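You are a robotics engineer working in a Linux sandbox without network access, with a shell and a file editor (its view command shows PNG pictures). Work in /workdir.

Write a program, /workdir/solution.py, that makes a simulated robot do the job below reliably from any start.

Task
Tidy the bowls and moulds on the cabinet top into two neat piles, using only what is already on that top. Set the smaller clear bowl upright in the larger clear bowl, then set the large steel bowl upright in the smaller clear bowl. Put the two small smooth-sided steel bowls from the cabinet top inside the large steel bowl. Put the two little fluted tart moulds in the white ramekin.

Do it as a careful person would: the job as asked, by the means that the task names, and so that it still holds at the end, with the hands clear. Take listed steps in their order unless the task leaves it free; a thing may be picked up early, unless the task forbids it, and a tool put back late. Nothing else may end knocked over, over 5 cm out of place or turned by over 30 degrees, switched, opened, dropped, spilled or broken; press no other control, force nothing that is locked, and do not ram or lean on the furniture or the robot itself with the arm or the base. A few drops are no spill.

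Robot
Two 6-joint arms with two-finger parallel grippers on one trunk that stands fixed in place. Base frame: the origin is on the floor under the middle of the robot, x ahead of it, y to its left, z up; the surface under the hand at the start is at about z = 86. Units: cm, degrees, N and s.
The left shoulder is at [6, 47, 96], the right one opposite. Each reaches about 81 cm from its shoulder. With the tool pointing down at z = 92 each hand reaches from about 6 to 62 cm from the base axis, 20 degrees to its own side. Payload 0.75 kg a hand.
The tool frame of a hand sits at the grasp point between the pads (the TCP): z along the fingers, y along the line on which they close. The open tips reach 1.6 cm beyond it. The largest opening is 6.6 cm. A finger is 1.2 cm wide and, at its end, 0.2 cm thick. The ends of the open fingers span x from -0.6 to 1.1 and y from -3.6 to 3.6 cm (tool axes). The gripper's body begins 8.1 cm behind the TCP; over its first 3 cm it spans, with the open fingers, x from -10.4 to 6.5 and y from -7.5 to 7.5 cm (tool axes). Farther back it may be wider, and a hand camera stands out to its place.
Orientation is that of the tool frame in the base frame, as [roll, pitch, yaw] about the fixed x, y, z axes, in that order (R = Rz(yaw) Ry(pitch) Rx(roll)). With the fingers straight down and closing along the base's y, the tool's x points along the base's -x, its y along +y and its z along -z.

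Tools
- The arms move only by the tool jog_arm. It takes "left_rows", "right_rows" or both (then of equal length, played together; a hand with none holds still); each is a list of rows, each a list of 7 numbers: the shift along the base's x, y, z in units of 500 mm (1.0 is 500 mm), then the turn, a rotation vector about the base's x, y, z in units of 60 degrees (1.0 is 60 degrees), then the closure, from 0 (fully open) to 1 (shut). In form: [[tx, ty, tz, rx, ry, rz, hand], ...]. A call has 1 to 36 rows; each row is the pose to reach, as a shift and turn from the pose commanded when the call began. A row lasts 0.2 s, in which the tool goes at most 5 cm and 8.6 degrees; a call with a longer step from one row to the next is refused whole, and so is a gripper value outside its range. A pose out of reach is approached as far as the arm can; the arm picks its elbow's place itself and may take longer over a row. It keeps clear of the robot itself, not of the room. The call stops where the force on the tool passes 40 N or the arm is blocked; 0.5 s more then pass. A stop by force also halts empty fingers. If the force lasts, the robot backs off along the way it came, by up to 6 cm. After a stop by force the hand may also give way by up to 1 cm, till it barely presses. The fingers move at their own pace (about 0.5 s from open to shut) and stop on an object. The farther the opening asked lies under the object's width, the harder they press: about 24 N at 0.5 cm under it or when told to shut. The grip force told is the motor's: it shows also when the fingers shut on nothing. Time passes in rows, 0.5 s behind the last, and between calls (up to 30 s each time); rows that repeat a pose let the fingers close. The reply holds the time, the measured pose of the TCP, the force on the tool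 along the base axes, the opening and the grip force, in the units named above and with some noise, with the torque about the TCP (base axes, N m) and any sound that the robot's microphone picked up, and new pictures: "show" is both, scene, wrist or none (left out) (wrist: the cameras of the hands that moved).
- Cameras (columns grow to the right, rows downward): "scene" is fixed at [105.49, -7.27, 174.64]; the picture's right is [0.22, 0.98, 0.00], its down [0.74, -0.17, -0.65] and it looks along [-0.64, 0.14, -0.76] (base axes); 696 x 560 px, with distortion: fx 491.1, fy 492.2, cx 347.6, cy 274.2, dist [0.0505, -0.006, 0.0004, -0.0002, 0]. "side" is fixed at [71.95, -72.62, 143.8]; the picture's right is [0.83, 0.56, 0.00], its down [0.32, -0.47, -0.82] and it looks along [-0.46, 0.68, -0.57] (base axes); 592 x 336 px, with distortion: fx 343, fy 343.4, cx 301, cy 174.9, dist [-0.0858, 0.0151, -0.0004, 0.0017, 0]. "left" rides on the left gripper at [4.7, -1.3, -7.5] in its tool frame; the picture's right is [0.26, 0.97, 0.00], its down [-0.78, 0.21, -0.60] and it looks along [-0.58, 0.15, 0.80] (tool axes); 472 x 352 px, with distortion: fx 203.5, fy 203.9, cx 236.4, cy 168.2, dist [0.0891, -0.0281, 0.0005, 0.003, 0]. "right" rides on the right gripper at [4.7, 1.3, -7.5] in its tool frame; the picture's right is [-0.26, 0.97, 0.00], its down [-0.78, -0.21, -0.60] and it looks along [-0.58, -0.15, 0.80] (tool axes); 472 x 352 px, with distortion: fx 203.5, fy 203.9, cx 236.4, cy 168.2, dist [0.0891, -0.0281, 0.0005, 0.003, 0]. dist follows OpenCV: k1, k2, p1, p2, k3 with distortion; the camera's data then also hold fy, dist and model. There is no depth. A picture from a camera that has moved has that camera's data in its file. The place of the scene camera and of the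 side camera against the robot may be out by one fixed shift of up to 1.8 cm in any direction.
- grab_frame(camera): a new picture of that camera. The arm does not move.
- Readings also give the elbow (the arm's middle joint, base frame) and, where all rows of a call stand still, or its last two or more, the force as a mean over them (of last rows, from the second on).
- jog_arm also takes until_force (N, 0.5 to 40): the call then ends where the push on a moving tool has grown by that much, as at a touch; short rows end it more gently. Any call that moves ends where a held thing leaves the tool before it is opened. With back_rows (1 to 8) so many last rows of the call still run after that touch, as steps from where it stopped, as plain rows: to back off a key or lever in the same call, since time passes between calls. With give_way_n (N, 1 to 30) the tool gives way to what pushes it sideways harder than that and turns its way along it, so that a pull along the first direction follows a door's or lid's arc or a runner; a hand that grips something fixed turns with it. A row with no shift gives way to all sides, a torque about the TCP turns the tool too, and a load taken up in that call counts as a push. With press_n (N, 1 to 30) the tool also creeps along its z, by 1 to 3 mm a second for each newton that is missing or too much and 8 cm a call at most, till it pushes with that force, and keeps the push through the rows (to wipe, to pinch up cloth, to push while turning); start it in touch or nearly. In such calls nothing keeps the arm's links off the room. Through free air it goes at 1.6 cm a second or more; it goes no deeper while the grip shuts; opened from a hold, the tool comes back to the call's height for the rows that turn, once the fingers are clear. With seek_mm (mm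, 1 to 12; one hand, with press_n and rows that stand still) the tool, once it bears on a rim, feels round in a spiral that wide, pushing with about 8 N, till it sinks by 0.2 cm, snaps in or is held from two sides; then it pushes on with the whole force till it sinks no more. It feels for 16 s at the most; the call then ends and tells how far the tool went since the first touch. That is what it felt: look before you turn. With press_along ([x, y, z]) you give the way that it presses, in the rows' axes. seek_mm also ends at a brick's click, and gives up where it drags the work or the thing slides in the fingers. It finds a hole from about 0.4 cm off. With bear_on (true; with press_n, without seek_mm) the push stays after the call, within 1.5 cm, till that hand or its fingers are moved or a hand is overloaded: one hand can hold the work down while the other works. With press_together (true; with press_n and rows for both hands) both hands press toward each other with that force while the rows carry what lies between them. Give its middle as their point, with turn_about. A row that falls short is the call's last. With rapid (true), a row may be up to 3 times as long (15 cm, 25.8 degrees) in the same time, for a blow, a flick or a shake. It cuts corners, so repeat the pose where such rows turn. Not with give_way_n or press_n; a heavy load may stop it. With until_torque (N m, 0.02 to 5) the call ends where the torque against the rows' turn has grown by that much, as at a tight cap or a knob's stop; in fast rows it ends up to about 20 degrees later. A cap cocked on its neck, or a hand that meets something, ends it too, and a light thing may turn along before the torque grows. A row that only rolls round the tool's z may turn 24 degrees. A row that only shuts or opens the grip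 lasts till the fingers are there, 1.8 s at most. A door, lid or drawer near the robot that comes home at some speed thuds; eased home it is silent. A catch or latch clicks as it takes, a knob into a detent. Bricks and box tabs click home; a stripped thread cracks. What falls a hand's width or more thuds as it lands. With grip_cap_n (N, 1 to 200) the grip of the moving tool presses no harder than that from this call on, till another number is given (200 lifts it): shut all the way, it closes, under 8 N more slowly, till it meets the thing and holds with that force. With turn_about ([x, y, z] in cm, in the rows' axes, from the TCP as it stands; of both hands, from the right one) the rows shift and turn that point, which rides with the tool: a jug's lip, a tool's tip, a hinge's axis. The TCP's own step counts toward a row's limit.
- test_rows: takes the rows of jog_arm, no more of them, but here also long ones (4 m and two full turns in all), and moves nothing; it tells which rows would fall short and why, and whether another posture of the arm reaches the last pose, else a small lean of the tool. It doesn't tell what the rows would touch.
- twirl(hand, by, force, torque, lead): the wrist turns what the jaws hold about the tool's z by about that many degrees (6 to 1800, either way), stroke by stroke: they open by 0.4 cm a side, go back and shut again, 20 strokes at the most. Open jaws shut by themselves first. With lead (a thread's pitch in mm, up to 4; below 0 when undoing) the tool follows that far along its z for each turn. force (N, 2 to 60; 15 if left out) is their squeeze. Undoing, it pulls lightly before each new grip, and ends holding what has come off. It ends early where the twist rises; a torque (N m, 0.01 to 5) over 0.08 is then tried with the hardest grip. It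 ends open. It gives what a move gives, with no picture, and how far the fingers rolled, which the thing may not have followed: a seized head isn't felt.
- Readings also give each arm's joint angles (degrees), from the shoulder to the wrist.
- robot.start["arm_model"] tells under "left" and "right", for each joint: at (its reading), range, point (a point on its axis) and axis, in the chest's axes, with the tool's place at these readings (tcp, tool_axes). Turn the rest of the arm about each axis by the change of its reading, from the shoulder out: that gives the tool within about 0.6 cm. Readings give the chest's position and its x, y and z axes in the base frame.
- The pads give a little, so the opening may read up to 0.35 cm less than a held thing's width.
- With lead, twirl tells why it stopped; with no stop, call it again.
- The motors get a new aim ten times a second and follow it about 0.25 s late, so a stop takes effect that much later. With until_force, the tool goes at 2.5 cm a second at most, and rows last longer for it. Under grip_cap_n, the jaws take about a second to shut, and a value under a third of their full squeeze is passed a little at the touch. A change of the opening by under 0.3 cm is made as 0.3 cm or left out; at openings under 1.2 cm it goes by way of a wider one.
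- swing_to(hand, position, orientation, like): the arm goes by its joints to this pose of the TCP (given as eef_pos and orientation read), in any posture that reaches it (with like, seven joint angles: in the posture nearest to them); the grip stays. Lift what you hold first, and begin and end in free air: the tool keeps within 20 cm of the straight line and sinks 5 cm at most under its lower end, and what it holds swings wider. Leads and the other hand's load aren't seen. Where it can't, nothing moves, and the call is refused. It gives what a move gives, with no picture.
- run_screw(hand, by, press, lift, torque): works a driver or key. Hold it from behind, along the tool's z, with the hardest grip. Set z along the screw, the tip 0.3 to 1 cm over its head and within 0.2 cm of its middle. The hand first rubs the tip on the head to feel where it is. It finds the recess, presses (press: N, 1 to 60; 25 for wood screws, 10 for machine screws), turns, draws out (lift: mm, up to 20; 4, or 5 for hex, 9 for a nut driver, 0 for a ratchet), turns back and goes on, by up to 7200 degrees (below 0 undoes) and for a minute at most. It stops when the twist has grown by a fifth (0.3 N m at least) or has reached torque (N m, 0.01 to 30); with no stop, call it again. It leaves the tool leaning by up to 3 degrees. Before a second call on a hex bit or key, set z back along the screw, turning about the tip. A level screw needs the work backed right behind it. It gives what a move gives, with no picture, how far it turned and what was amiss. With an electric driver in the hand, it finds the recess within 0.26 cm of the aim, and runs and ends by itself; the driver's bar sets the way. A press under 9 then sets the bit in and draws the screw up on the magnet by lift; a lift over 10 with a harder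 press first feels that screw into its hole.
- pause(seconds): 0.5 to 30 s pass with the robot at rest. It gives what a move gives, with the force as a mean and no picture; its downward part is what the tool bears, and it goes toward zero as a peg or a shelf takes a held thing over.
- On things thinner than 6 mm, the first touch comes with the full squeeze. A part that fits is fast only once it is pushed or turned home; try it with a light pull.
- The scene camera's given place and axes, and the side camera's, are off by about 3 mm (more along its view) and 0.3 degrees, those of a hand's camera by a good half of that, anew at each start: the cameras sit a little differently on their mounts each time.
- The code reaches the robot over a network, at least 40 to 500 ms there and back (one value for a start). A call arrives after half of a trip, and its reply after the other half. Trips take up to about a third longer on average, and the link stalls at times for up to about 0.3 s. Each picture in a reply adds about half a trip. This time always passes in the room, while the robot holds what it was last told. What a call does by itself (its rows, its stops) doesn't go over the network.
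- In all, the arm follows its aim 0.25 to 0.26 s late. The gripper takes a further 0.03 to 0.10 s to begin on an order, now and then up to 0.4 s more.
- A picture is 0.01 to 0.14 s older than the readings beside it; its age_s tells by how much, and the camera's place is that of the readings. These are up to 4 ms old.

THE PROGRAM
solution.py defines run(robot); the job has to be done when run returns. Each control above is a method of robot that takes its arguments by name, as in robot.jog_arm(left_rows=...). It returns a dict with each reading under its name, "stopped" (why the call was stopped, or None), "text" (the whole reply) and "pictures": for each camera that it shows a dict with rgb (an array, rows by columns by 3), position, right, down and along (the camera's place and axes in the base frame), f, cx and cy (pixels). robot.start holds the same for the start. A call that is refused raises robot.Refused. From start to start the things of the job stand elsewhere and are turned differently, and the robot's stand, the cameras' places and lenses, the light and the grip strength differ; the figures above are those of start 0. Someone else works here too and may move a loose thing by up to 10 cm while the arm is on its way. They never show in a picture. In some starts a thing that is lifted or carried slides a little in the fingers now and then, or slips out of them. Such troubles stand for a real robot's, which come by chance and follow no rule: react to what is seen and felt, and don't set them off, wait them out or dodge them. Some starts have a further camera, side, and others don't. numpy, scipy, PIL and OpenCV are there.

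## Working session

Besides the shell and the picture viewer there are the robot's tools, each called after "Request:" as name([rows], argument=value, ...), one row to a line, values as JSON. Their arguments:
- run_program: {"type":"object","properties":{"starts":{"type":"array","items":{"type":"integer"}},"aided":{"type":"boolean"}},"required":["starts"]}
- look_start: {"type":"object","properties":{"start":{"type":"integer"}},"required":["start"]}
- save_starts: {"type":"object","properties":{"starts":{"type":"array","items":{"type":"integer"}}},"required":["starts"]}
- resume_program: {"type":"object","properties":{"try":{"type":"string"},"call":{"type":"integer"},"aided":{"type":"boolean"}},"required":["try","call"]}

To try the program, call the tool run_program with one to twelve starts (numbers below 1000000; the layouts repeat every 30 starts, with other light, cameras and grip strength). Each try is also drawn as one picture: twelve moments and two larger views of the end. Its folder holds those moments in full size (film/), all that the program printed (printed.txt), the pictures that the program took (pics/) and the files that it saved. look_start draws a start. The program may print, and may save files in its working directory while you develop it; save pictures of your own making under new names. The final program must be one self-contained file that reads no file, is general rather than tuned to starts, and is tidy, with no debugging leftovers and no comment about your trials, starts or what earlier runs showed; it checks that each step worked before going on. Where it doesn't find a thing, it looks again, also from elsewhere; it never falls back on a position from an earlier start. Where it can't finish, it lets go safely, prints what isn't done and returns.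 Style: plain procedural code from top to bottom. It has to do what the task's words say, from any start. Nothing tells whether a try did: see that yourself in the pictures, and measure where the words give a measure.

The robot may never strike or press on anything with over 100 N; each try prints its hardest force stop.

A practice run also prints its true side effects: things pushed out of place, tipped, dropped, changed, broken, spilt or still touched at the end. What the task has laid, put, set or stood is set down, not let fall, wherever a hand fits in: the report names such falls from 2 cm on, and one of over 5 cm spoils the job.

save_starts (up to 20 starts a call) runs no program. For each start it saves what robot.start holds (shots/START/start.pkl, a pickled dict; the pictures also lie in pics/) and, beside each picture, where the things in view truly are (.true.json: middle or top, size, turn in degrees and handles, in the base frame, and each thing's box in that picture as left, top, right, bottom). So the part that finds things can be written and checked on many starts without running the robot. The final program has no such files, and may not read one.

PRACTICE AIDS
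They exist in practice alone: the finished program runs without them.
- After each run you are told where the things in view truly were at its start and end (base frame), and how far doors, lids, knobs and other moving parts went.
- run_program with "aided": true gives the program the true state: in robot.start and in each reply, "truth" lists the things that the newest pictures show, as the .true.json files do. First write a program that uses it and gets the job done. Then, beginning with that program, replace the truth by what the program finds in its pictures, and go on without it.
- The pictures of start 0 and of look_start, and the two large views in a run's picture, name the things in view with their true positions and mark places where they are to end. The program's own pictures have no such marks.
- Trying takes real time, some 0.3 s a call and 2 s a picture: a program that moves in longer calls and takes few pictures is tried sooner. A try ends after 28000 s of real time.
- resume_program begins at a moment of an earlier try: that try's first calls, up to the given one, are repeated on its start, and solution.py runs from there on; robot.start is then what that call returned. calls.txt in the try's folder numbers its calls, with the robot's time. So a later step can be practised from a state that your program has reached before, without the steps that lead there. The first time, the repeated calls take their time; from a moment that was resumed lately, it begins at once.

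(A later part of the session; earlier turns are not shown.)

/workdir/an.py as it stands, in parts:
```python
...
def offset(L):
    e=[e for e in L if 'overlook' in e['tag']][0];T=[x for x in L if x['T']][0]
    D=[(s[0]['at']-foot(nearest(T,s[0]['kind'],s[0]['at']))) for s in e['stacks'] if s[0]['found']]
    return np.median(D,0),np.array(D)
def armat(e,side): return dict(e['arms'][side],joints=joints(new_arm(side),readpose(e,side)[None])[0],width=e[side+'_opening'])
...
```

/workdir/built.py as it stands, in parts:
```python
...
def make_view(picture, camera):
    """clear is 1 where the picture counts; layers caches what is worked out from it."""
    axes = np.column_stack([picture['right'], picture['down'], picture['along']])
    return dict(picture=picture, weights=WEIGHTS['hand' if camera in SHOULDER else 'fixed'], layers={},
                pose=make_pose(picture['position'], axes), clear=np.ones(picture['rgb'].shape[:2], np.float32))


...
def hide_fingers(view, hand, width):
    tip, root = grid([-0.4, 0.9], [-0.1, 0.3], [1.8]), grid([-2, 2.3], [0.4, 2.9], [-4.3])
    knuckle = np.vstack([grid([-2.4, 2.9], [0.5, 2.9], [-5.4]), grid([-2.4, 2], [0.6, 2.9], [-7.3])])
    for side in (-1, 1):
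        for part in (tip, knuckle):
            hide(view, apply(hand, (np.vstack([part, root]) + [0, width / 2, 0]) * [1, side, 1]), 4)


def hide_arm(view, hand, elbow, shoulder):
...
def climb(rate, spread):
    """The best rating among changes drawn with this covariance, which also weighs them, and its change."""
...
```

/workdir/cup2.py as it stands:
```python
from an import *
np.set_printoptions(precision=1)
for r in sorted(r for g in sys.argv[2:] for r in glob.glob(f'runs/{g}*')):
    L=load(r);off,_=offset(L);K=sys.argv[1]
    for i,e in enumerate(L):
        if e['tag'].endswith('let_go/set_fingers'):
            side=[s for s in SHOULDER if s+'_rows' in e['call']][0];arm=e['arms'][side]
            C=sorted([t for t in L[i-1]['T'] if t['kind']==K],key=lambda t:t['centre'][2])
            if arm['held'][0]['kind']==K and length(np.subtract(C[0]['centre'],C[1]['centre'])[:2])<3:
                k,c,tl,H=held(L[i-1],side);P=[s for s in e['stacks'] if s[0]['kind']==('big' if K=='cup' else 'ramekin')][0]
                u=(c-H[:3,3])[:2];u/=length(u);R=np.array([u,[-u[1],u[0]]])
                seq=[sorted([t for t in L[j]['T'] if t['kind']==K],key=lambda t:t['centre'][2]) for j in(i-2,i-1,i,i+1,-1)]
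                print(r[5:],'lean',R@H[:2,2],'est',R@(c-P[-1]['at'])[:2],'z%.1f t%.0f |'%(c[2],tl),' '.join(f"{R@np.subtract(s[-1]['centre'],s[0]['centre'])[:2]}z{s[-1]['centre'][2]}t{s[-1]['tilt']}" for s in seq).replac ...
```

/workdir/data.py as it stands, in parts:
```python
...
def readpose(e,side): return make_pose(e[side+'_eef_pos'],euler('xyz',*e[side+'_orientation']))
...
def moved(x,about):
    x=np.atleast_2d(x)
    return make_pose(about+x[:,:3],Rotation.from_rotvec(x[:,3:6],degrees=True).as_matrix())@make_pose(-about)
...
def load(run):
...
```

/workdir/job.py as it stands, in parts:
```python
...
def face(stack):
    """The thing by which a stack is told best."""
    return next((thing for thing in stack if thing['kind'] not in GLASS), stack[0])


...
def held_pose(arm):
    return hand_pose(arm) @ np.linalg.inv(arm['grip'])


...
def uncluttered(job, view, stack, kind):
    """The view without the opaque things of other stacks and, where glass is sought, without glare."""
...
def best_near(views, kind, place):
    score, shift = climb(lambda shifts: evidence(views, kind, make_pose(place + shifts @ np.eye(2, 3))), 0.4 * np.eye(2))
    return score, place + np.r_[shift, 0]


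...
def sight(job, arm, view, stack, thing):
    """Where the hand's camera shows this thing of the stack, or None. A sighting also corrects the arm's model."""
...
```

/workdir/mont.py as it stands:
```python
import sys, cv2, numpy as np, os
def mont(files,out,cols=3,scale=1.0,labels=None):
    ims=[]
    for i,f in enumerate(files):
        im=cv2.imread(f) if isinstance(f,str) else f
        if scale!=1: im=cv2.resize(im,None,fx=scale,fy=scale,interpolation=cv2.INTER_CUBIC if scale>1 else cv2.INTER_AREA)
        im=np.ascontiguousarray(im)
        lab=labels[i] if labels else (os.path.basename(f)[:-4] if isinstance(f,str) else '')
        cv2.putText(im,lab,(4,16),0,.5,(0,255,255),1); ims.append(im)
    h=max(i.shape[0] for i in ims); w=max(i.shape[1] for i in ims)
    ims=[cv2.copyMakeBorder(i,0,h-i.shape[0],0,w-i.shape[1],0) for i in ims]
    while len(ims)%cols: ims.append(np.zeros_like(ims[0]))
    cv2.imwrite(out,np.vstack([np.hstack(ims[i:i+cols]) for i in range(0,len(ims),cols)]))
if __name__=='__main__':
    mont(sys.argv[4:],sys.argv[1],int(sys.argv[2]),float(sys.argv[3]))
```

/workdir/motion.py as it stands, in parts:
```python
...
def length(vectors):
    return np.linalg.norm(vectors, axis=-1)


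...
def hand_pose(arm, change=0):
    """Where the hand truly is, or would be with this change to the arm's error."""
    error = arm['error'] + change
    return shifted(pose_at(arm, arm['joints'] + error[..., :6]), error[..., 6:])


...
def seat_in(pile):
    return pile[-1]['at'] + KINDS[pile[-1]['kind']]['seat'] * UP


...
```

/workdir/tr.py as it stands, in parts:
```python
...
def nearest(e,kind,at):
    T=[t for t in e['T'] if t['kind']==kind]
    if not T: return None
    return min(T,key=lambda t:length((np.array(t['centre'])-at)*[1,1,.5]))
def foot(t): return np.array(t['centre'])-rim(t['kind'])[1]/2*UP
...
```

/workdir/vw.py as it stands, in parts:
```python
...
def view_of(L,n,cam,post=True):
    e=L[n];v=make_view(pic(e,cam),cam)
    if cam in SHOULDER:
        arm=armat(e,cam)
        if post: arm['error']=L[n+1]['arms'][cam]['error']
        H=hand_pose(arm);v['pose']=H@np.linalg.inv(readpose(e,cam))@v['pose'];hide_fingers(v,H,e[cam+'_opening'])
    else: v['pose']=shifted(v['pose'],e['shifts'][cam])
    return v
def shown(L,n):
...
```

```bash
cd /workdir; export OMP_NUM_THREADS=1 OPENBLAS_NUM_THREADS=1; python3 cup2.py cup 009; cat sag.py | head -50; cat dev_solution.py; cat dev.py | head -30
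```

```text
009_start31 lean [0.2 0.7] est [ 0.1 -0. ] z92.8 t2 | [0. 0.2]z95.6t4 [0.2 0.1]z92.7t6 [0.2 0.1]z92.1t4 [0.2 0.1]z92.1t4 [0.2 0.1]z92.1t4
009_start32 lean [0.2 0.5] est [-0.2 -0.1] z92.8 t0 | [-0.9 0.1]z95.1t8 [-0.9 0.1]z92.4t8 [-0.9 0.3]z92.2t3 [-1.  0.2]z92.2t9 [-1.  0.2]z92.2t9
009_start34 lean [ 0.1 -0.7] est [-0.3 -0.3] z92.5 t1 | [-0.4 0.2]z95.8t8 [-0.9 -0.2]z92.6t8 [-0.8 -0.4]z92.3t8 [-0.9 -0.4]z92.2t10 [-0.9 -0.4]z92.2t10
009_start36 lean [ 0.1 -0.5] est [-0.1  0.1] z92.2 t0 | [0.1 0.1]z95.3t1 [-0.1 0.2]z92.1t1 [0. 0.1]z92.1t2 [0. 0.1]z92.1t2 [0. 0.1]z92.1t2
009_start37 lean [0.2 0.5] est [-0.2  0.1] z92.3 t0 | [-0.3 0.4]z95.2t9 [-0.2 0.4]z92.2t9 [-0.1 0.4]z92.1t12 [-0.  0.4]z91.9t31 [-0.  0.4]z91.9t31
009_start38 lean [0.2 0.5] est [-0.4 -0.1] z92.3 t1 | [0.3 0.6]z95.6t10 [0. 0.5]z92.4t11 [0.1 0.4]z92.0t12 [0.1 0.5]z91.9t22 [0.1 0.5]z91.9t22
009_start40 lean [0.2 0.6] est [-0.1 -0.1] z92.5 t0 | [-0.5 -0.8]z95.4t8 [-0.7 -0.8]z92.7t7 [-0.7 -0.7]z92.2t4 [-0.6 -0.7]z92.1t9 [-0.6 -0.7]z92.1t9
009_start47 lean [0.1 0.6] est [ 0.1 -0.1] z92.2 t0 | [-0.3 -0.4]z95.2t7 [-0.2 -0.5]z92.1t7 [-0.2 -0.4]z92.1t6 [-0.3 -0.4]z92.1t6 [-0.3 -0.4]z92.1t6
009_start50 lean [0.2 0.6] est [ 0.  -0.1] z92.5 t2 | [-1. -0.7]z96.2t9 [-1.3 -0.9]z92.7t9 [-1.3 -0.7]z92.4t0 [-0.5 -0.1]z91.8t29 [-0.5 -0.1]z91.8t29
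009_start51 lean [ 0.2 -0.6] est [-0.3 -0.4] z92.8 t2 | [-0.3 0.4]z95.4t9 [-0.7 -0.2]z92.8t10 [-0.5 -0.1]z92.4t11 [-0.6 -0.4]z92.1t18 [-0.6 -0.4]z92.1t18
009_start52 lean [0.1 0.7] est [ 0.1 -0.2] z93.3 t3 | [-0.3 -0.1]z95.5t8 [-0. -0.2]z93.2t9 [0.2 0.1]z92.0t6 [0.2 0.1]z92.0t6 [0.2 0.1]z92.0t6
009_start58 lean [0.2 0.5] est [-0.2  0.1] z92.7 t0 | [-0.3 0.2]z95.0t5 [-0.4 0.4]z92.4t6 [-0.2 0.4]z92.1t7 [-0.2 0.4]z92.1t7 [-0.2 0.4]z92.1t7
from an import *
from scipy.optimize import least_squares
def gather(run):
    L=load(run);O={s:[] for s in SHOULDER};dirn={s:np.zeros(6) for s in SHOULDER};prev={s:joints(new_arm(s),readpose(L[0],s)[None])[0] for s in SHOULDER}
    for i,e in enumerate(L):
        for n in e['notes']:
            if n['f']=='climb': c=n['r']
            if n['f']=='sight' and n['r'] is not None and c[0]>3:
                side=n['before'][1]['side'];th=n['before'][4];p=L[i-1];arm=dict(armat(p,side),error=n['before'][1]['error']);k=th['kind']
                t=nearest(p,k,th['at'])
                if t['tilt']>3 or k in GLASS or t.get('stale'): continue
                mid=.8*rim(k)[1]*UP;H=hand_pose(arm);ph=apply(np.linalg.inv(H),(th['at']+mid+c[1])[None])[0];cam=apply(np.linalg.inv(H),n['before'][2]['pose'][None,:3,3])[0]
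                O[side].append(dict(q=arm['joints'],ph=ph,cam=cam,true=foot(t)+mid,d=dirn[side].copy(),kind=k,n=i,by=n['by'],load=arm['held'][0]['kind'] if arm['held'] else None,F=p[side+'_ft_force'],tag=p['tag']))
        for s in SHOULDER:
            q=joints(new_arm(s),readpose(e,s)[None])[0];dq=(q-prev[s]+180)%360-180;dirn[s]=np.clip(dirn[s]+dq/.7,-1,1);prev[s]=q
    return O
if __name__=='__main__':
    D={r:gather(r) for r in sorted(glob.glob('runs/009*')+glob.glob('runs/007*'))};pickle.dump(D,open('sag.pkl','wb'))
    print([(len(o['left']),len(o['right'])) for o in D.values()])
import sys; sys.path.insert(0,'/workdir')
import importlib.util, logger
def run(robot):
    spec=importlib.util.spec_from_file_location('built','/workdir/built.py');B=importlib.util.module_from_spec(spec);spec.loader.exec_module(B)
    R=logger.Logged(robot)
    logger.watched(B,R,'climb sight best_near locate measure_grip plan_step pick_up put_down lower carry join_pile'.split())
    try: B.run(R)
    finally: R.write({},None)
import numpy as np, pickle, time
from scipy.spatial.transform import Rotation as Rot
np.set_printoptions(precision=2,suppress=True,linewidth=200)
LOG=[]; S={}
SH={'left':np.array([6,47,96.]),'right':np.array([6,-47,96.])}
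def init(robot): S['robot']=robot; S['r']=robot.start; LOG.append(robot.start)
def pose(side):
    r=S['r']
    return np.array(r[side+'_eef_pos']), Rot.from_euler('xyz',r[side+'_orientation'],degrees=True).as_matrix()
def move(side,p,R,op,show=None,step=3.0,hold=1,quiet=False,**kw):
    p0,R0=pose(side)
    cl=float(np.clip(1-op/6.6,0,1))
    dp=np.array(p)-p0; rv=np.degrees(Rot.from_matrix(R@R0.T).as_rotvec())
    n=int(max(1,np.ceil(np.linalg.norm(dp)/step),np.ceil(np.linalg.norm(rv)/7)))
    rows=[list(dp*k/n/50)+list(rv*k/n/60)+[cl] for k in list(range(1,n+1))+[n]*hold]
    a={side+'_rows':rows}
    if show:a['show']=show
    t0=time.time(); c0=S['r']['clock']; r=S['robot'].jog_arm(**a,**kw); S['r']=r; r['cmd']=(side,dp,rv,op); r['dt']=(time.time()-t0,r['clock']-c0)
    p1,R1=pose(side)
    if not quiet or r['stopped']: print(len(LOG),side,'at',p1,'err',p1-p,np.round(np.degrees(Rot.from_matrix(R1@R.T).as_rotvec()),1),'F',r[side+'_ft_force'],r['stopped'],r[side+'_opening'],r[side+'_finger_force'],[ (k,r[k]) for k in r if 'sound' in k or 'hear' in k or 'micro' in k])
    LOG.append(r)
    return r
def goto(side,p,R,op,tol=0.25,**kw):
    move(side,p,R,op,quiet=True,**kw)
    for k in range(3):
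        if np.linalg.norm(pose(side)[0]-p)<tol: break
        move(side,p,R,op,quiet=True)
    print(len(LOG),'goto',k,pose(side)[0],pose(side)[0]-p)
def grip(side,op,show=None,**kw):
    p,R=pose(side); return move(side,p,R,op,hold=3,show=show,**kw)
```

```bash
cd /workdir; export OMP_NUM_THREADS=1 OPENBLAS_NUM_THREADS=1; cat > cup3.py <<'E'
from vw import *
ims=[];labs=[]
for r in sorted(glob.glob('runs/009*')):
    L=load(r);off,_=offset(L);seq=[]
    for i,e in enumerate(L):
        for n in e['notes']:
            if n['f']=='plan_step' and n['r']: nominal=n['r']['grip'];pl=n['r'];seq=[]
        side=[s for s in SHOULDER if e.get('arms') and e['arms'][s]['held']]
        if not side: continue
        side=side[0];arm=armat(e,side)
        if arm['held'][0]['kind']!='cup': continue
        H=hand_pose(arm);P=H@np.linalg.inv(nominal);t=nearest(e,'cup',P[:3,3]-off+1.7*UP)
        if e.get('truth') and not t.get('stale'):
            G=np.linalg.inv(nominal)@arm['grip'] if 0 else np.linalg.inv(P)@held_pose(arm)
            seq.append('%s:%d/%.0f/%.0f'%(e['tag'].split('/')[-2 if '/' in e['tag'] else 0][:4],t['tilt'],np.degrees(np.arccos(P[2,2])),np.degrees(np.arccos(held_pose(arm)[2,2]))))
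        if e['tag']=='put_down/held_views/hand_view': gate=i;raw=t
        if e['tag'].endswith('let_go/set_fingers') and pl['spot'] is None and P[2,3]>89:
            print(r[-2:],side[0],'slip',Rotation.from_matrix(G[:3,:3]).as_rotvec(degrees=True).round(0),'inw',-np.sign(nominal[1,3]),'q',arm['joints'].round(0),'err',arm['error'][:6].round(1));print('     ',' '.join(seq))
            ims.append(shown(L,gate));labs.append(r[-2:])
print([x for x in L[gate]['truth'] if x['name']==raw['name']][:2])
mont(ims[:6],'v/a.png',3,1,labs)
E
python3 cup3.py
```

```text
31 l slip [ 1. -4.  0.] inw 1.0 q [-49.  34.  44.  25.  36. 132.] err [-0.1  0.1 -0.2 -0.2  3.3  4.5]
      pick:1/1/1 held:1/1/1 fixe:1/1/4 trav:3/3/1 held:3/3/1 stil:3/3/2 lowe:5/5/1 sett:4/4/1 sett:4/5/0 lowe:6/6/2 let_:4/6/2
32 l slip [-1. -7.  5.] inw 1.0 q [-32.  37.  45.  11.  48. 142.] err [-1.1  0.1  0.1  2.3  1.   1.8]
      pick:2/1/1 held:2/1/1 fixe:2/1/3 fixe:2/1/3 trav:4/2/1 held:4/2/1 lowe:8/6/1 sett:8/6/1 lowe:8/6/0 let_:3/7/0
34 r slip [-2. -3. -0.] inw -1.0 q [  36.   33.   43.  -27.   44. -134.] err [-0.3  0.1 -0.3  1.2 -2.2 -1.3]
      pick:2/1/1 held:2/1/1 fixe:2/1/3 fixe:2/1/3 trav:6/2/3 held:6/2/3 stil:6/2/2 stil:6/2/2 lowe:8/5/1 sett:8/5/2 lowe:8/5/1 let_:8/5/1
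36 l slip [-3. -2.  0.] inw 1.0 q [-41.  39.  46. -15.  57.  56.] err [ 0.1  0.1 -0.  -0.7  2.3  0.6]
      pick:3/0/0 held:3/0/0 fixe:3/0/3 fixe:3/0/3 trav:2/3/1 held:2/3/1 stil:2/3/2 stil:2/3/2 lowe:2/3/1 sett:1/4/0 lowe:1/4/0 let_:2/3/0
37 l slip [ 5. -6. 13.] inw 1.0 q [-47.  37.  43.  14.  50. 147.] err [-0.3  0.1  0.1  0.7  2.7  1.3]
      pick:2/0/0 held:2/0/0 fixe:2/0/6 fixe:2/0/6 trav:6/4/1 held:6/4/1 stil:6/4/4 stil:6/4/4 lowe:9/8/0 sett:9/8/0 lowe:9/8/0 let_:12/7/0
38 l slip [-1. -3.  4.] inw 1.0 q [-39.  37.  44.  10.  52. 151.] err [ 0.4 -0.1  0.2 -0.2 -1.2 -2.9]
      pick:4/0/0 held:4/0/0 fixe:4/0/4 fixe:4/0/4 trav:9/3/1 held:9/3/1 lowe:10/4/1 sett:10/4/1 sett:10/4/1 lowe:11/4/1 let_:12/4/1
40 l slip [ 1. -0.  5.] inw 1.0 q [-47.  35.  43.  34.  54. 116.] err [-0.1  0.1  0.1  0.2  0.8 -2.2]
      pick:5/0/0 held:5/0/0 fixe:5/0/5 fixe:5/0/5 trav:12/5/1 held:12/5/1 stil:12/5/4 stil:12/5/4 lowe:8/1/0 sett:8/1/0 lowe:7/1/0 let_:4/1/0
47 r slip [-1. -6. -1.] inw -1.0 q [ 35.  36.  42.  30.  62. -67.] err [ 0.7 -0.3  0.  -2.7 -0.3 -0.3]
      pick:1/1/1 held:1/1/1 fixe:1/1/4 fixe:1/1/4 trav:4/4/2 held:4/4/2 lowe:7/6/0 sett:7/7/0 lowe:7/7/0 let_:6/7/0
50 l slip [1. 1. 3.] inw 1.0 q [-31.  35.  44.   7.  38. 154.] err [-1.2 -0.2 -0.4  4.1  3.  -0.1]
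      pick:7/1/1 held:7/1/1 fixe:7/1/1 fixe:7/1/1 trav:6/2/1 held:6/2/1 stil:6/2/1 stil:6/2/1 lowe:7/1/0 sett:8/1/0 sett:8/0/1 sett:9/1/2 lowe:9/1/2 let_:0/1/1
51 r slip [-0.  1. -5.] inw -1.0 q [  35.   33.   42.  -21.   43. -141.] err [-0.6  0.3 -0.1  2.2 -0.1  2.3]
      pick:8/0/0 held:8/0/0 fixe:8/0/1 fixe:8/0/1 trav:8/2/2 held:8/2/2 stil:9/2/2 stil:9/2/2 lowe:10/1/2 sett:9/1/1 lowe:10/2/2 let_:11/2/2
52 l slip [ 4. -5.  2.] inw 1.0 q [-43.  33.  42.  38.  47. 122.] err [ 0.1  0.4  0.1 -1.  -0.9  1.2]
      pick:5/1/1 held:5/1/1 fixe:5/1/9 fixe:5/1/9 trav:8/8/2 held:8/8/2 stil:8/8/2 stil:8/8/2 lowe:9/8/2 sett:8/8/2 lowe:9/8/3 let_:6/8/2
58 l slip [-5. -1.  3.] inw 1.0 q [-43.  37.  44.  27.  59. 106.] err [ 0.4  0.2 -0.2 -4.1  1.4  2.3]
      pick:3/1/1 held:3/1/1 fixe:3/1/7 trav:11/6/1 held:11/6/1 stil:11/6/7 lowe:6/5/0 sett:5/4/1 sett:6/6/1 sett:5/5/0 lowe:6/5/0 let_:7/6/1
[{'name': 'small steel bowl', 'centre': [58.0, 7.2, 88.9], 'size': [7.6, 7.8, 3.4], 'yaw': 114.0, 'tilt': 0, 'foot_top_z': [87.2, 90.6]}, {'name': 'small steel bowl', 'centre': [58.3, 7.7, 95.8], 'size': [7.6, 7.8, 3.4], 'yaw': 84.0, 'tilt': 11, 'foot_top_z': [93.1, 98.6]}]
```

View /workdir/v/a.png

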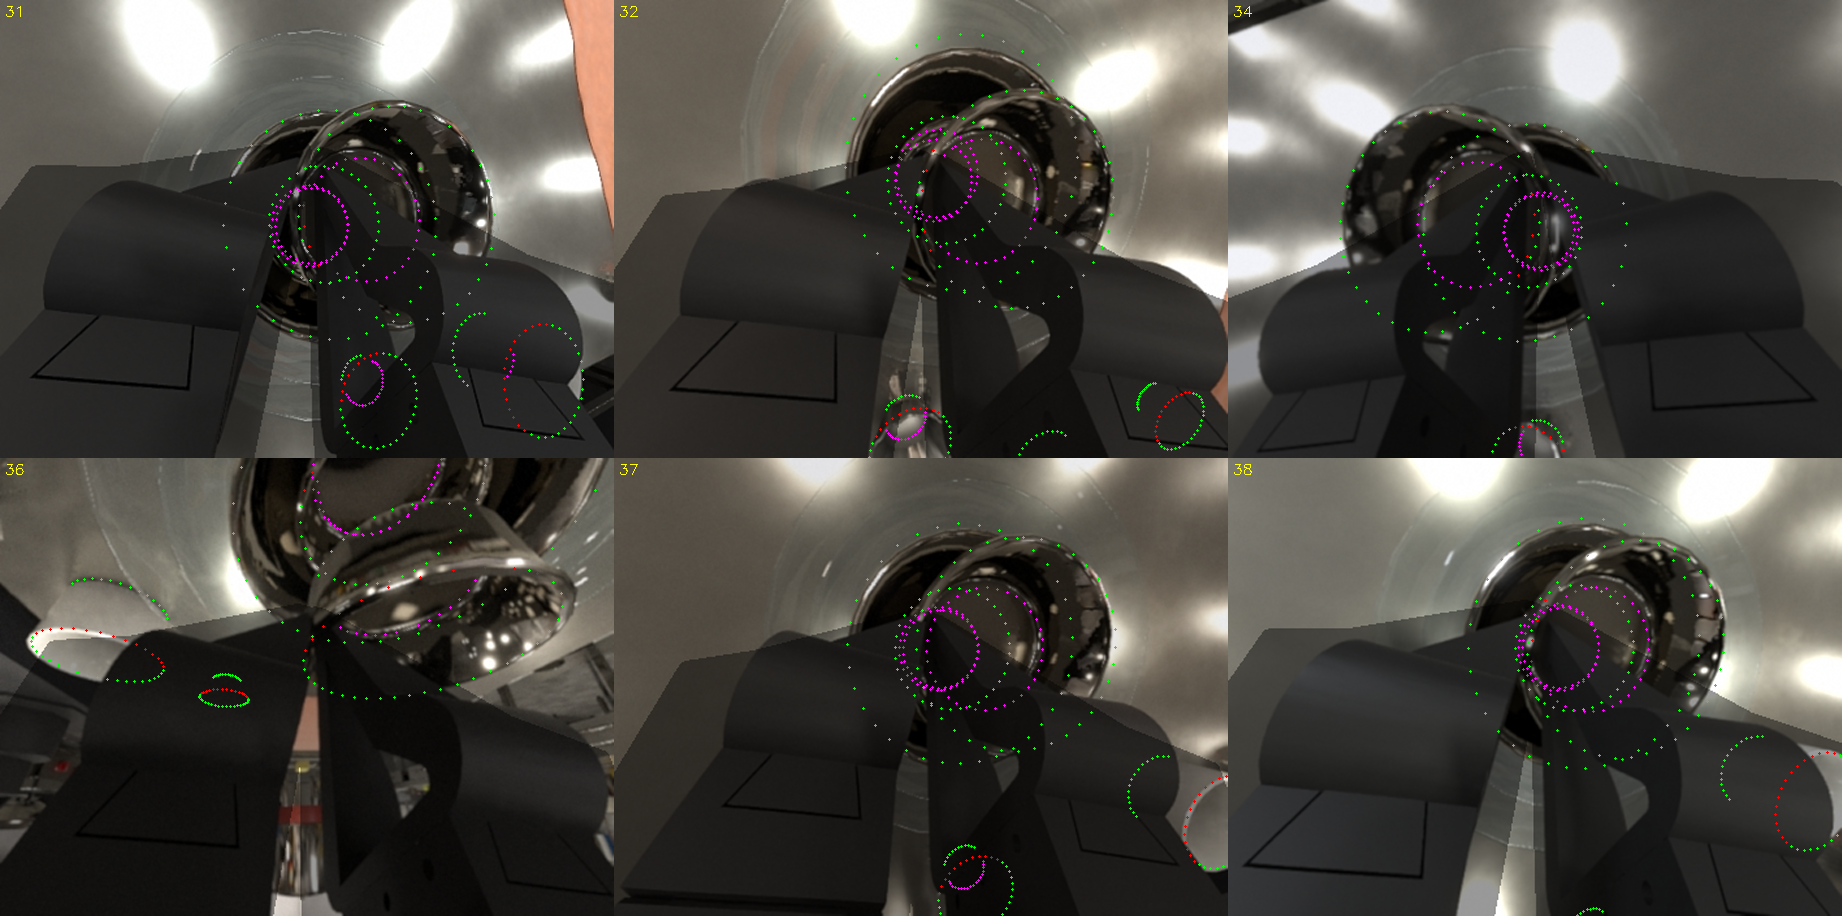

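```bash
cd /workdir; export OMP_NUM_THREADS=1 OPENBLAS_NUM_THREADS=1; cat > cal1.py <<'E'
from vw import *
W,_,_,C=pickle.load(open('w_hand.pkl','rb'))
rv=lambda R:Rotation.from_matrix(R).as_rotvec(degrees=True)
for r in sorted(glob.glob('runs/009*')):
    L=load(r)
    for e in L:
        if e['tag']=='take_stock/overlook/hand_view':
            s=e['call']['camera'];hand=readpose(e,s);true=np.linalg.inv(moved(C[(r,e['n'])],hand[:3,3])[0])@hand
            a=armat(e,s);o=[rv(true[:3,:3]@hand[:3,:3].T)]
            for err in(L[e['n']+1]['arms'][s]['error'],L[-1]['arms'][s]['error']):
                o.append(rv(true[:3,:3]@hand_pose(dict(a,error=err))[:3,:3].T))
            ns=[n for n in L[e['n']+1]['notes'] if n['f']=='sight']
            print(r[-2:],s[0],*[x.round(1) for x in o],''.join(n['before'][4]['kind'][0] if n['r'] is not None else '-' for n in ns),L[-1]['arms'][s]['error'].round(1))
E
python3 cal1.py
```

```text
31 l [ 1.   1.7 -4.6] [ 0.2  0.6 -0.2] [-0.7 -0.8 -0. ] -cc--m [-0.1  0.1 -0.2 -0.2  3.2  4.5  1.2 -0.6 -0. ]
31 r [ 0.4 -0.2 -3.1] [ 0.8 -0.2  0.2] [ 0.9  0.1 -0.2] --crm- [-0.1  0.3  0.4 -0.5  0.   2.6 -0.3 -0.8 -0. ]
32 l [ 1.8 -0.5 -2.1] [ 0.6 -0.7  0.1] [-0.8 -0.   0.4] -cc-m- [-1.2 -0.1  0.2  2.4  1.1  2.  -0.6 -0.4  0. ]
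32 r [-1.7  2.7 -1.2] [-0.8  0.8 -3.1] [-1.6 -0.   0.8] ---r-- [-0.6  0.   0.3  1.9  1.8  1.9 -0.6 -0.9 -0. ]
34 l [-0.4  2.8 -2. ] [-0.8  1.7  1.2] [-0.4  0.5  1.3] -cc-m- [ 0.1 -0.3 -0.  -1.4  1.5  2.9  0.5  0.2 -0.1]
34 r [ 3.9 -0.7  2.7] [ 3.9 -0.7  2.7] [1.2 0.4 0.1] ------ [-0.4  0.2 -0.1  1.4 -2.2 -2.6 -0.9 -0.   0. ]
36 l [ 1.   3.  -1.3] [-0.1  0.5 -0.9] [-0.   0.7 -0.7] -cc--- [ 0.2 -0.  -0.  -0.7  2.5  0.6 -0.8 -0.1  0. ]
36 r [-0.3  0.8 -1. ] [-0.2 -0.3 -2. ] [-0.5  0.3 -0.8] ---r-- [ 0.3  0.1  0.   0.5  0.3  0.6 -1.  -0.2  0. ]
37 l [ 2.2  2.3 -0.8] [ 0.7  0.9 -2.2] [-0.   0.5  0.4] --c--- [-0.3  0.1  0.2  0.7  2.7  1.2 -0.8  0.2  0.1]
37 r [-1.2  1.3 -0.7] [-0.3 -0.2  0.3] [-0.4  1.5  0.3] ---rm- [ 0.3  0.5  0.4 -0.7  0.5  1.1 -1.2  0.3  0.1]
38 l [-0.8 -1.8  2.8] [-0.8 -1.8  2.8] [ 0.  -1.2 -0.3] ------ [ 0.4 -0.1  0.2 -0.3 -1.3 -2.8  0.6  0.  -0.1]
38 r [-1.6 -1.1  1.9] [-1.4 -0.1  2.4] [-0.2 -0.1  0.4] ---r-- [ 0.5 -0.3 -0.2 -1.9  0.  -1.5  1.1  0.6 -0.1]
40 l [0.9 0.4 2.2] [-0.6  1.4 -0.8] [ 0.2 -0.  -0.2] -cc--- [-0.1  0.1  0.1  0.2  0.8 -2.4  1.4  1.3  0. ]
40 r [-0.2  0.1  5.9] [-0.1 -0.1  2.1] [ 0.3 -1.3  1.1] ---rm- [-0.3 -0.2 -0.2  0.4  1.4 -5.   1.4  0.5 -0.1]
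47 l [ 0.9  4.1 -4.8] [ 0.9  4.1 -4.8] [ 0.1  2.3 -1.5] ------ [-0.5  0.1  0.1 -0.5  1.9  2.6 -0.6  0.3  0. ]
47 r [-1.9 -1.3 -0.6] [-1.6 -1.6 -0.7] [ 0.2  0.6 -0.8] ---r-- [ 0.8 -0.4 -0.1 -3.  -0.3 -0.1 -1.   0.4 -0.1]
50 l [ 4.5 -0.1 -0. ] [0.9 0.2 0.1] [-0.1  0.3 -0.6] -ccr-- [-1.2 -0.2 -0.3  3.9  2.9 -0.5  0.8  0.3  0. ]
50 r [2.5 2.1 0.7] [ 0.7  1.7 -1.3] [-0.4 -1.6  0.9] ---r-- [-0.6  0.1  0.2  4.8  0.8  1.1  1.   0.   0. ]
51 l [-0.7  2.1  2.2] [-0.9  0.6  0.4] [-0.5  0.2  0.1] -cc--- [ 0.   0.1 -0.1 -1.5  1.3 -2.6 -0.1  0.1  0. ]
51 r [ 2.8  0.9 -1.9] [ 1.1 -0.1  0.5] [ 0.8 -0.   0.3] -c-rm- [-0.5  0.3 -0.2  2.2 -0.2  2.3 -0.9 -0.7  0. ]
52 l [-2.2 -1.2  0.3] [-2.1 -1.5  0.2] [-0.8 -0.9  1.7] -cc--- [ 0.2  0.4  0.1 -1.  -0.9  1.3 -1.   1.  -0. ]
52 r [1.1 0.1 1.5] [1.1 0.1 1.5] [ 1.1 -0.4 -0.4] ------ [-0.1  0.1 -0.   0.3  0.5 -2.  -0.4  0.9  0.1]
58 l [-0.4  2.7 -2.6] [ 0.1  1.9 -3.2] [ 2.  -1.1  0.6] --c--- [ 0.3  0.1 -0.3 -4.3  1.7  2.2  0.6 -0.  -0. ]
58 r [0.9 1.  0.3] [ 0.4  0.1 -0.2] [-1.3 -0.5 -0.4] ---r-m [-0.7 -0.  -0.1  2.8 -0.2 -0.6 -0.3 -1.1  0.1]
```

```bash
cd /workdir; export OMP_NUM_THREADS=1 OPENBLAS_NUM_THREADS=1; (python3 hb.py 0 & python3 hb.py 1; wait); python3 hb2.py; python3 - <<'E'
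import pickle,numpy as np
np.set_printoptions(precision=1,suppress=True,linewidth=200)
R=sum((pickle.load(open(f'/tmp/hb{i}.pkl','rb')) for i in(0,1)),[])
for o in R:
    if o['kind']=='cup' and not o['gate'] and abs(o['nom'][2])>3.5: print(o['run'][-2:],o['n'],'true %.0f'%-o['nom'][2],'hand',o['xhand'][3:6],'fixed',o['xfixed'][3:6],'both',o['xboth'][3:6],'%.0f %.0f %.0f'%(o['hand'][2],o['fixed'][2],o['both'][2]))
E
```

```text
mid lift 14: nom xy0.9/1.5/2.6 z0.0±0.5 t-1±1 s0/0 | hand xy1.0/1.8/2.7 z0.1±0.5 t0±1 s-2/1 | fixed xy0.4/0.5/0.7 z0.1±0.2 t0±1 s7/16 | both xy0.4/0.5/0.5 z0.0±0.2 t-0±1 s7/14 | 
mid gate 14: nom xy0.6/1.5/2.4 z0.1±0.5 t-0±2 s0/0 | hand xy0.8/1.9/3.2 z0.3±0.6 t-1±2 s-3/-1 | fixed xy0.2/0.4/0.8 z0.2±0.2 t0±1 s5/10 | both xy0.2/0.4/3.1 z0.1±0.2 t0±1 s1/7 | 
steel lift 15: nom xy0.8/1.5/2.0 z0.1±0.4 t-3±2 s0/0 | hand xy0.7/1.1/1.9 z-0.1±0.2 t-1±2 s1/3 | fixed xy0.4/0.6/0.7 z-0.0±0.2 t-1±2 s11/17 | both xy0.4/0.6/0.7 z-0.1±0.2 t-0±2 s13/18 | 
steel gate 13: nom xy0.9/1.2/1.7 z0.1±0.5 t-4±2 s0/0 | hand xy0.9/1.4/1.7 z-0.0±0.6 t-3±3 s0/4 | fixed xy0.5/0.8/1.3 z0.0±0.5 t-1±2 s0/10 | both xy0.3/0.9/1.0 z-0.1±0.3 t-1±2 s5/12 | 
cup lift 26: nom xy0.4/0.9/0.9 z-0.1±0.2 t-2±2 s0/0 | hand xy0.4/0.6/0.8 z-0.0±0.1 t-0±2 s3/5 | fixed xy0.3/0.6/0.8 z-0.0±0.1 t1±2 s8/12 | both xy0.3/0.5/0.7 z-0.0±0.1 t0±2 s12/16 | 
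cup gate 15: nom xy0.6/1.0/1.3 z-0.0±0.3 t-2±3 s0/0 | hand xy0.5/1.0/1.0 z0.0±0.2 t-2±2 s2/5 | fixed xy0.5/0.8/1.1 z0.1±0.3 t-2±3 s-0/2 | both xy0.5/0.7/1.0 z0.0±0.2 t-2±3 s3/6 | 
mould lift 24: nom xy0.4/0.7/0.7 z0.0±0.1 t-2±2 s0/0 | hand xy0.4/0.6/0.7 z-0.1±0.1 t-0±3 s2/3 | fixed xy0.3/0.5/0.7 z-0.1±0.1 t1±2 s6/9 | both xy0.3/0.5/0.7 z-0.1±0.1 t0±2 s8/12 | 
mould gate 2: nom xy0.6/0.6/0.6 z0.4±0.5 t1±3 s0/0 | hand xy0.5/0.7/0.7 z0.0±0.1 t3±2 s2/2 | fixed xy0.6/0.7/0.7 z0.3±0.5 t0±4 s1/1 | both xy0.4/0.4/0.4 z0.1±0.2 t2±3 s1/2 | 
40 116 true 5 hand [0.2 0.3 0.5] fixed [-3.9  6.1 -0.6] both [-1.7  3.5 -2.2] -4 3 -1
50 157 true 6 hand [-0.2  1.3  1.5] fixed [ 1.2 -1.9  0.2] both [ 0.5 -2.4  6.2] -6 -5 -4
52 135 true 4 hand [ 2.9 -1.8  0.4] fixed [ 0.7 -3.7  0. ] both [ 3.2 -3.2  0.1] -1 -1 -0
38 117 true 4 hand [ 0.3 -2.4  2.3] fixed [ 2.1 -0.3 -0. ] both [ 2.5 -2.4  2.3] -2 -2 -1
51 174 true 8 hand [ 1.7  1.5 -5.8] fixed [0.1 6.4 3. ] both [-0.7  6.1 -1.3] -6 -2 -2
```

```bash
cd /workdir; export OMP_NUM_THREADS=1 OPENBLAS_NUM_THREADS=1; cat > pile1.py <<'E'
from vw import *
np.set_printoptions(precision=1)
for r in sorted(r for g in sys.argv[1:] for r in glob.glob(f'runs/{g}*')):
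    L=load(r);off,_=offset(L);line=r[-3:]
    for i,e in enumerate(L):
        for n in e['notes']:
            if n['f']=='climb': c=n['r']
            if n['f']=='sight' and n['by']=='refine' and n['before'][4]['kind']=='steel' and n['before'][4]['at'][2]>86.3:
                p=L[i-1];t=nearest(p,'steel',n['before'][4]['at']);tag='G' if 'held' in p['tag'] or 'held' in L[i-3]['tag'] else 'J'
                line+=f" {tag}"+('-' if n['r'] is None else f"{c[0]:.0f}{c[1]}e{length((n['r']-off-t['centre'])[:2]):.1f}")
    print(line.replace('[ ','[').replace('  ',' '))
E
python3 pile1.py 009
```

```text
t31 G3[-0.2 -0.2 -0.1]e0.2 J8[0.2 0.1 0.2]e0.6 G- J6[0.1 0. -0.1]e0.1
t32 G- J15[0.6 0.2 0. ]e0.6 G4[0.7 0.2 -0.4]e0.5 J17[0.1 0.3 0.5]e0.7
t34 G- J2[-0.1 0.1 0.3]e0.4 G- J9[-0.1 -0.4 0.3]e0.0
t36 G4[-0.1 0.5 -0.1]e0.1 J7[-0.2 0.3 0.1]e0.2 G- J4[-0.1 0.2 0.6]e0.3
t37 G4[-0. -0.1 -0.4]e0.2 J6[0. -0.1 0.7]e0.8 G- J10[-0.1 -0.  0. ]e0.1
t38 G- J15[-0.3 0. -0.2]e0.3 G3[0.1 -0.2 -0. ]e0.2 J12[-0.2 0.3 0.1]e0.0
t40 G- J16[0.8 0.4 0. ]e0.4 G- J11[0. 0.1 0.2]e0.2
t47 G4[-0.3 0.2 -0.1]e0.3 J6[-0.1 -0.1 0. ]e0.3 G6[-0.  0.1 0. ]e0.2 J-
t50 G3[0.8 0.2 -0.3]e0.4 J15[0.4 0.4 0.1]e0.8 G- J6[0.2 0.1 -0.1]e0.0
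t51 G- J11[-0.1 0.7 0.4]e1.2 G- J5[0.3 0.3 -0.2]e0.2
t52 G- J13[-0.4 0.5 0.4]e0.3 G- J7[-0.3 -0.2 0.3]e0.3
t58 G5[-0.2 -0.4 0.5]e0.5 J8[-0.1 0.3 0.3]e0.6 G- J15[0.8 -0.  0.6]e0.7
```

```bash
cd /workdir; export OMP_NUM_THREADS=1 OPENBLAS_NUM_THREADS=1; cat > ins.py <<'E'
from vw import *
np.set_printoptions(precision=0)
NEXT={1:'mid',2:'steel',3:'cup',4:'cup'}
def joins(r):
    L=load(r)
    for i,e in enumerate(L):
        if e['tag']=='join_pile/inspect/hand_view':
            side=e['call']['camera'];hv=view_of(L,i,side);j=i+1
            while 'camera' not in L[j]['call']: j+=1
            fx=[];m=j
            while L[m]['call'] and 'camera' in L[m]['call']:
                v=view_of(L,m,L[m]['call']['camera'])
                for s in SHOULDER: a=armat(L[m],s);hide_arm(v,hand_pose(a),np.array(L[m][s+'_elbow']),a['shoulder'])
                fx.append(v);m+=1
            n=[n for n in L[m]['notes'] if n['f']=='join_pile'][0];kind=n['before'][1][0]['kind']
            job=dict(arms={s:armat(L[j],s) for s in SHOULDER},stacks=L[j]['stacks']);pile=[s for s in job['stacks'] if s[0]['kind']==('ramekin' if kind=='mould' else 'big')][0]
            yield job,pile,kind,hv,fx
if __name__=='__main__':
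  R={}
  for r in sorted(r for g in sys.argv[1:] for r in glob.glob(f'runs/{g}*')):
    for job,pile,kind,hv,fx in joins(r):
        def sc(kind,seat):
            h=[uncluttered(job,hv,pile,kind)];f=[uncluttered(job,v,pile,kind) for v in fx]
            return [best_near(v,kind,seat)[0] for v in(h,f,h+f)]
        R.setdefault((pile[0]['kind'],len(pile),'pos'),[]).append(sc(kind,seat_in(pile)))
        nxt=PILES[pile[0]['kind']][len(pile):len(pile)+1]
        if nxt: R.setdefault((pile[0]['kind'],len(pile)+1,'neg'),[]).append(sc(nxt[0],seat_in(pile)+KINDS[kind]['seat']*UP))
  for k in sorted(R):
    print(k,*[f'{n} '+' '.join('%.0f'%x for x in np.sort(np.array(R[k])[:,i]))+' |' for i,n in enumerate('hfb')])
E
python3 ins.py 009
```

```text
('big', 1, 'pos') h -5 -5 -4 -2 -1 -1 -0 -0 0 2 2 14 | f 4 7 7 9 9 10 10 10 11 12 16 25 | b 2 2 4 4 4 7 8 12 12 13 23 25 |
('big', 2, 'neg') h -5 -5 -5 -5 -5 -5 -5 -5 -5 -5 -5 -5 | f -10 -10 -10 -10 -10 -10 -10 -10 -10 -10 -5 -5 | b -15 -15 -15 -15 -15 -15 -15 -15 -15 -15 -10 -10 |
('big', 2, 'pos') h 5 7 7 8 8 8 9 10 10 10 11 14 | f 16 16 16 17 17 18 20 24 25 26 26 33 | b 15 19 21 22 25 25 27 29 31 33 35 43 |
('big', 3, 'neg') h -5 -5 -5 -5 -5 -5 -5 -5 -5 -5 -5 -5 | f -10 -10 -10 -10 -10 -10 -10 -10 -10 -8 -5 -5 | b -15 -15 -15 -15 -15 -15 -15 -15 -15 -13 -10 -10 |
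('big', 3, 'pos') h -2 -1 1 1 1 3 4 5 6 6 6 7 | f -10 -9 -9 -8 -8 -7 -6 -5 -5 -4 -1 -1 | b -9 -9 -9 -7 -5 -5 -4 -3 -3 -2 -1 0 |
('big', 4, 'neg') h -4 -2 -2 -1 1 3 3 5 6 7 7 7 | f -10 -9 -9 -9 -9 -9 -7 -5 -5 -5 -5 -3 | b -11 -11 -7 -7 -5 -4 -4 -3 -3 -3 -2 -2 |
('big', 4, 'pos') h -4 -1 2 2 3 4 7 7 8 9 11 14 | f -9 -7 -6 -5 -4 -4 -3 -1 -1 0 1 1 | b -12 -6 -2 -2 -2 -0 -0 3 3 8 10 10 |
('ramekin', 1, 'pos') h 5 6 7 7 8 10 10 10 11 11 12 12 | f -9 -6 -5 -4 -3 -3 -2 0 2 4 6 7 | b -1 -1 1 2 2 2 2 2 3 6 10 11 |
('ramekin', 2, 'neg') h 3 4 4 6 6 7 7 7 9 10 10 10 | f -9 -4 -4 -4 -3 -1 1 1 2 2 5 6 | b -2 -1 -0 0 1 2 2 4 4 6 7 11 |
('ramekin', 2, 'pos') h 0 5 6 9 9 10 11 11 11 12 12 13 | f -10 -4 -3 -3 -1 -1 -1 -1 1 4 5 6 | b -10 -1 5 6 7 9 9 10 10 11 12 13 |
```

```bash
cd /workdir; export OMP_NUM_THREADS=1 OPENBLAS_NUM_THREADS=1; cat > cal2.py <<'E'
from vw import *
import job as J
W,_,_,C=pickle.load(open('w_hand.pkl','rb'))
rv=lambda R:Rotation.from_matrix(R).as_rotvec(degrees=True)
cases=[]
for r in sorted(glob.glob('runs/009*')):
    L=load(r)
    for e in L:
        if e['tag']=='take_stock/overlook/hand_view':
            s=e['call']['camera'];hand=readpose(e,s);true=np.linalg.inv(moved(C[(r,e['n'])],hand[:3,3])[0])@hand
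            cases.append((r,e,s,true,offset(L)[0]))
def trial(name,thr,passes,glass,near_first):
    J.SEEN=thr;E=[];N=[]
    for r,e,s,true,off in cases:
        job=dict(arms={x:armat(e,x) for x in SHOULDER},stacks=e['stacks']);arm=job['arms'][s]
        v=make_view(pic(e,s),s);v['mount']=np.linalg.inv(readpose(e,s))@v['pose'];v['pose']=hand_pose(arm)@v['mount'];hide_fingers(v,hand_pose(arm),arm['width'])
        todo=[st for st in job['stacks'] if glass or face(st)['kind'] not in GLASS];n=0
        if near_first: todo.sort(key=lambda st:(face(st)['kind'] in GLASS,length(st[0]['at']-v['pose'][:3,3])))
        for p in range(passes):
            rest=[st for st in todo if J.sight(job,arm,v,st,face(st)) is None];n+=len(todo)-len(rest);todo=rest
        H=hand_pose(arm);E.append([length(rv(true[:3,:3]@H[:3,:3].T)),length(true[:3,3]+off-H[:3,3])]);N.append(n)
    print(name,'n',np.bincount(N),'rot',np.percentile(np.array(E)[:,0],[50,90,100]),'pos',np.percentile(np.array(E)[:,1],[50,90,100]),flush=True)
T=[('base',2,1,0,0),('near',2,1,0,1),('2pass',2,2,0,1),('glass',2,2,1,1),('thr0',0,2,0,1),('thr0glass',0,2,1,1)]
for t in T[int(sys.argv[1])::2]: trial(*t)
E
(python3 cal2.py 0 & python3 cal2.py 1; wait)
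```

```text
near n [1 4 7 9 3] rot [1.31 3.4  6.35] pos [0.45 0.6  0.89]
base n [ 1  3  7 10  3] rot [1.08 2.55 6.35] pos [0.43 0.69 0.89]
2pass n [ 1  2  8 10  3] rot [1.16 2.47 6.35] pos [0.45 0.68 0.89]
glass n [ 0  2  4 11  6  1] rot [1.18 2.23 3.75] pos [0.43 0.62 0.77]
thr0 n [ 1  2  7 11  3] rot [1.17 2.47 6.35] pos [0.45 0.68 0.89]
thr0glass n [ 0  1  2 11  8  2] rot [1.08 1.68 2.44] pos [0.43 0.63 0.76]
```

```bash
cd /workdir; export OMP_NUM_THREADS=1 OPENBLAS_NUM_THREADS=1; cat > cal3.py <<'E'
from vw import *
import job as J
J.SEEN=-1
last={}
def cl(*a):
    last['r']=climb(*a);return last['r']
J.climb=cl
R=[]
for r in sorted(glob.glob('runs/009*'))[int(sys.argv[1])::2]:
    L=load(r);off,_=offset(L)
    for e in L[1:]:
        s=(e['call'] or {}).get('camera')
        if s not in SHOULDER: continue
        for st in e['stacks']:
            if not st[0]['found']: continue
            job=dict(arms={x:armat(e,x) for x in SHOULDER},stacks=e['stacks']);arm=job['arms'][s];arm['error']=L[-1]['arms'][s]['error']
            v=make_view(pic(e,s),s);v['mount']=np.linalg.inv(readpose(e,s))@v['pose'];v['pose']=hand_pose(arm)@v['mount'];hide_fingers(v,hand_pose(arm),arm['width'])
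            th=face(st);t=nearest(e,th['kind'],th['at'])
            if length((foot(t)+off-th['at'])[:2])>1.5: continue
            last.clear();p=J.sight(job,arm,v,st,th)
            if last: R.append((th['kind'],bool(arm['held']),last['r'][0],np.nan if p is None else length((p-off-foot(t))[:2]),e['tag'],r,e['n']))
pickle.dump(R,open(f'/tmp/c3{sys.argv[1]}.pkl','wb'))
E
(python3 cal3.py 0 & python3 cal3.py 1; wait); python3 - <<'E'
import pickle,numpy as np
R=sum((pickle.load(open(f'/tmp/c3{i}.pkl','rb')) for i in(0,1)),[])
for k in('big','mid','steel','cup','mould','ramekin'):
  for h in(False,True):
    S=np.array([x[2:4] for x in R if x[0]==k and x[1]==h]).reshape(-1,2);o=f'{k} held={h} n={len(S)} '
    for a,b in((-1,0),(0,2),(2,5),(5,99)):
        E=S[(S[:,0]>a)&(S[:,0]<=b),1]
        if len(E): o+=f'| {a}..{b}: {len(E)} %.1f/%.1f/%.1f '%tuple(np.percentile(E,[50,90,100]))
    print(o)
E
```

```text
big held=False n=48 | -1..0: 3 0.3/0.3/0.3 | 0..2: 9 0.1/0.6/0.7 | 2..5: 6 0.2/0.6/1.0 | 5..99: 3 0.1/0.1/0.2 
big held=True n=14 | -1..0: 1 0.1/0.1/0.1 | 0..2: 3 0.2/0.3/0.3 | 2..5: 3 0.1/0.1/0.1 
mid held=False n=35 | 0..2: 8 0.2/0.3/0.3 | 2..5: 12 0.2/0.2/0.4 | 5..99: 12 0.2/0.3/0.4 
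mid held=True n=0 
steel held=False n=95 | -1..0: 5 0.2/0.5/0.7 | 0..2: 9 0.2/0.5/0.7 | 2..5: 9 0.3/0.4/0.4 | 5..99: 51 0.2/0.6/1.0 
steel held=True n=50 | -1..0: 2 0.2/0.2/0.3 | 0..2: 7 0.3/0.4/0.5 | 2..5: 17 0.2/0.3/0.4 | 5..99: 15 0.3/0.4/0.4 
cup held=False n=127 | -1..0: 5 0.2/0.3/0.4 | 0..2: 11 0.3/0.5/0.7 | 2..5: 31 0.2/0.5/0.6 | 5..99: 69 0.2/0.4/0.9 
cup held=True n=20 | -1..0: 3 0.5/0.6/0.6 | 0..2: 4 0.3/0.5/0.5 | 2..5: 8 0.3/0.5/0.7 | 5..99: 4 0.3/0.5/0.5 
mould held=False n=150 | -1..0: 7 0.4/0.6/0.7 | 0..2: 20 0.2/0.5/0.5 | 2..5: 39 0.2/0.3/0.3 | 5..99: 65 0.2/0.3/0.5 
mould held=True n=32 | -1..0: 6 0.2/0.3/0.4 | 0..2: 9 0.4/0.5/0.6 | 2..5: 6 0.2/0.3/0.4 | 5..99: 5 0.1/0.1/0.1 
ramekin held=False n=77 | -1..0: 1 0.2/0.2/0.2 | 0..2: 12 0.3/0.5/0.6 | 2..5: 11 0.2/0.5/0.5 | 5..99: 47 0.2/0.4/0.6 
ramekin held=True n=61 | 0..2: 3 0.2/0.8/0.9 | 2..5: 10 0.2/0.5/0.7 | 5..99: 45 0.2/0.3/0.5 
```

```bash
cd /workdir; export OMP_NUM_THREADS=1 OPENBLAS_NUM_THREADS=1; sed -e 's/c3{/c4{/' -e 's/last.clear();p=J.sight/a=np.random.uniform(0,7);st0=st;st=[dict(x,at=x["at"]+0) for x in st];job["stacks"]=[x for x in job["stacks"] if x is not st0]+[st];move_stack(st,th["at"]+np.random.uniform(2.5,8)*np.array([np.cos(a),np.sin(a),0]));th=face(st);last.clear();p=J.sight/' -e "s/;arm\['error'\]=L\[-1\]\['arms'\]\[s\]\['error'\]//" cal3.py > cal4.py; (python3 cal4.py 0 & python3 cal4.py 1; wait); python3 - <<'E'
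import pickle,numpy as np
R=sum((pickle.load(open(f'/tmp/c4{i}.pkl','rb')) for i in(0,1)),[])
for k in('big','mid','steel','cup','mould','ramekin'):
    S=np.array([x[2:4] for x in R if x[0]==k]).reshape(-1,2);print(k,len(S),'wrong>-1:',[(round(a,1),round(b,1)) for a,b in S.tolist() if a>-1 and b>1.2],'right',(S[:,1]<1.2).sum())
E
```

```text
big 69 wrong>-1: [(1.4, 3.5)] right 0
mid 34 wrong>-1: [(3.5, 3.4), (0.6, 5.9), (3.2, 3.9), (4.4, 2.8), (3.3, 3.4)] right 0
steel 138 wrong>-1: [(-0.7, 2.1), (0.9, 1.8), (-0.6, 2.4), (-0.0, 2.8), (6.0, 2.4), (-0.4, 2.7), (10.9, 2.1), (2.4, 1.9), (-0.1, 1.7)] right 0
cup 139 wrong>-1: [(5.1, 3.7), (12.8, 5.0), (5.6, 2.6), (4.2, 5.9), (3.7, 4.5), (5.3, 3.3), (-0.3, 2.6), (10.1, 3.8), (7.7, 3.9), (0.6, 4.8), (0.9, 3.4), (-0.6, 1.7), (7.0, 2.9), (0.3, 4.3), (4.5, 1.5), (2.6, 4.2), (3.0, 4.8), (2.4, 3.0), (2.6, 5.9), (1.3, 2.3)] right 0
mould 170 wrong>-1: [(3.7, 5.4), (1.5, 3.0), (7.2, 4.4), (-0.2, 2.8), (6.6, 4.0), (-0.7, 4.5), (-0.9, 5.9), (6.1, 1.6), (-0.4, 5.5), (-0.9, 5.7), (1.2, 3.3), (-0.3, 1.8), (-0.5, 7.1), (1.1, 3.4), (-0.4, 3.7), (-0.9, 3.1), (0.3, 3.6), (1.5, 3.0), (-0.3, 5.2), (3.8, 2.8), (1.5, 7.2), (4.3, 3.4)] right 1
ramekin 128 wrong>-1: [(7.6, 3.0), (12.3, 2.7), (4.1, 2.9), (6.5, 5.4), (11.4, 4.9), (5.6, 3.7), (5.9, 4.1), (11.3, 5.7), (13.2, 2.7)] right 1
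```

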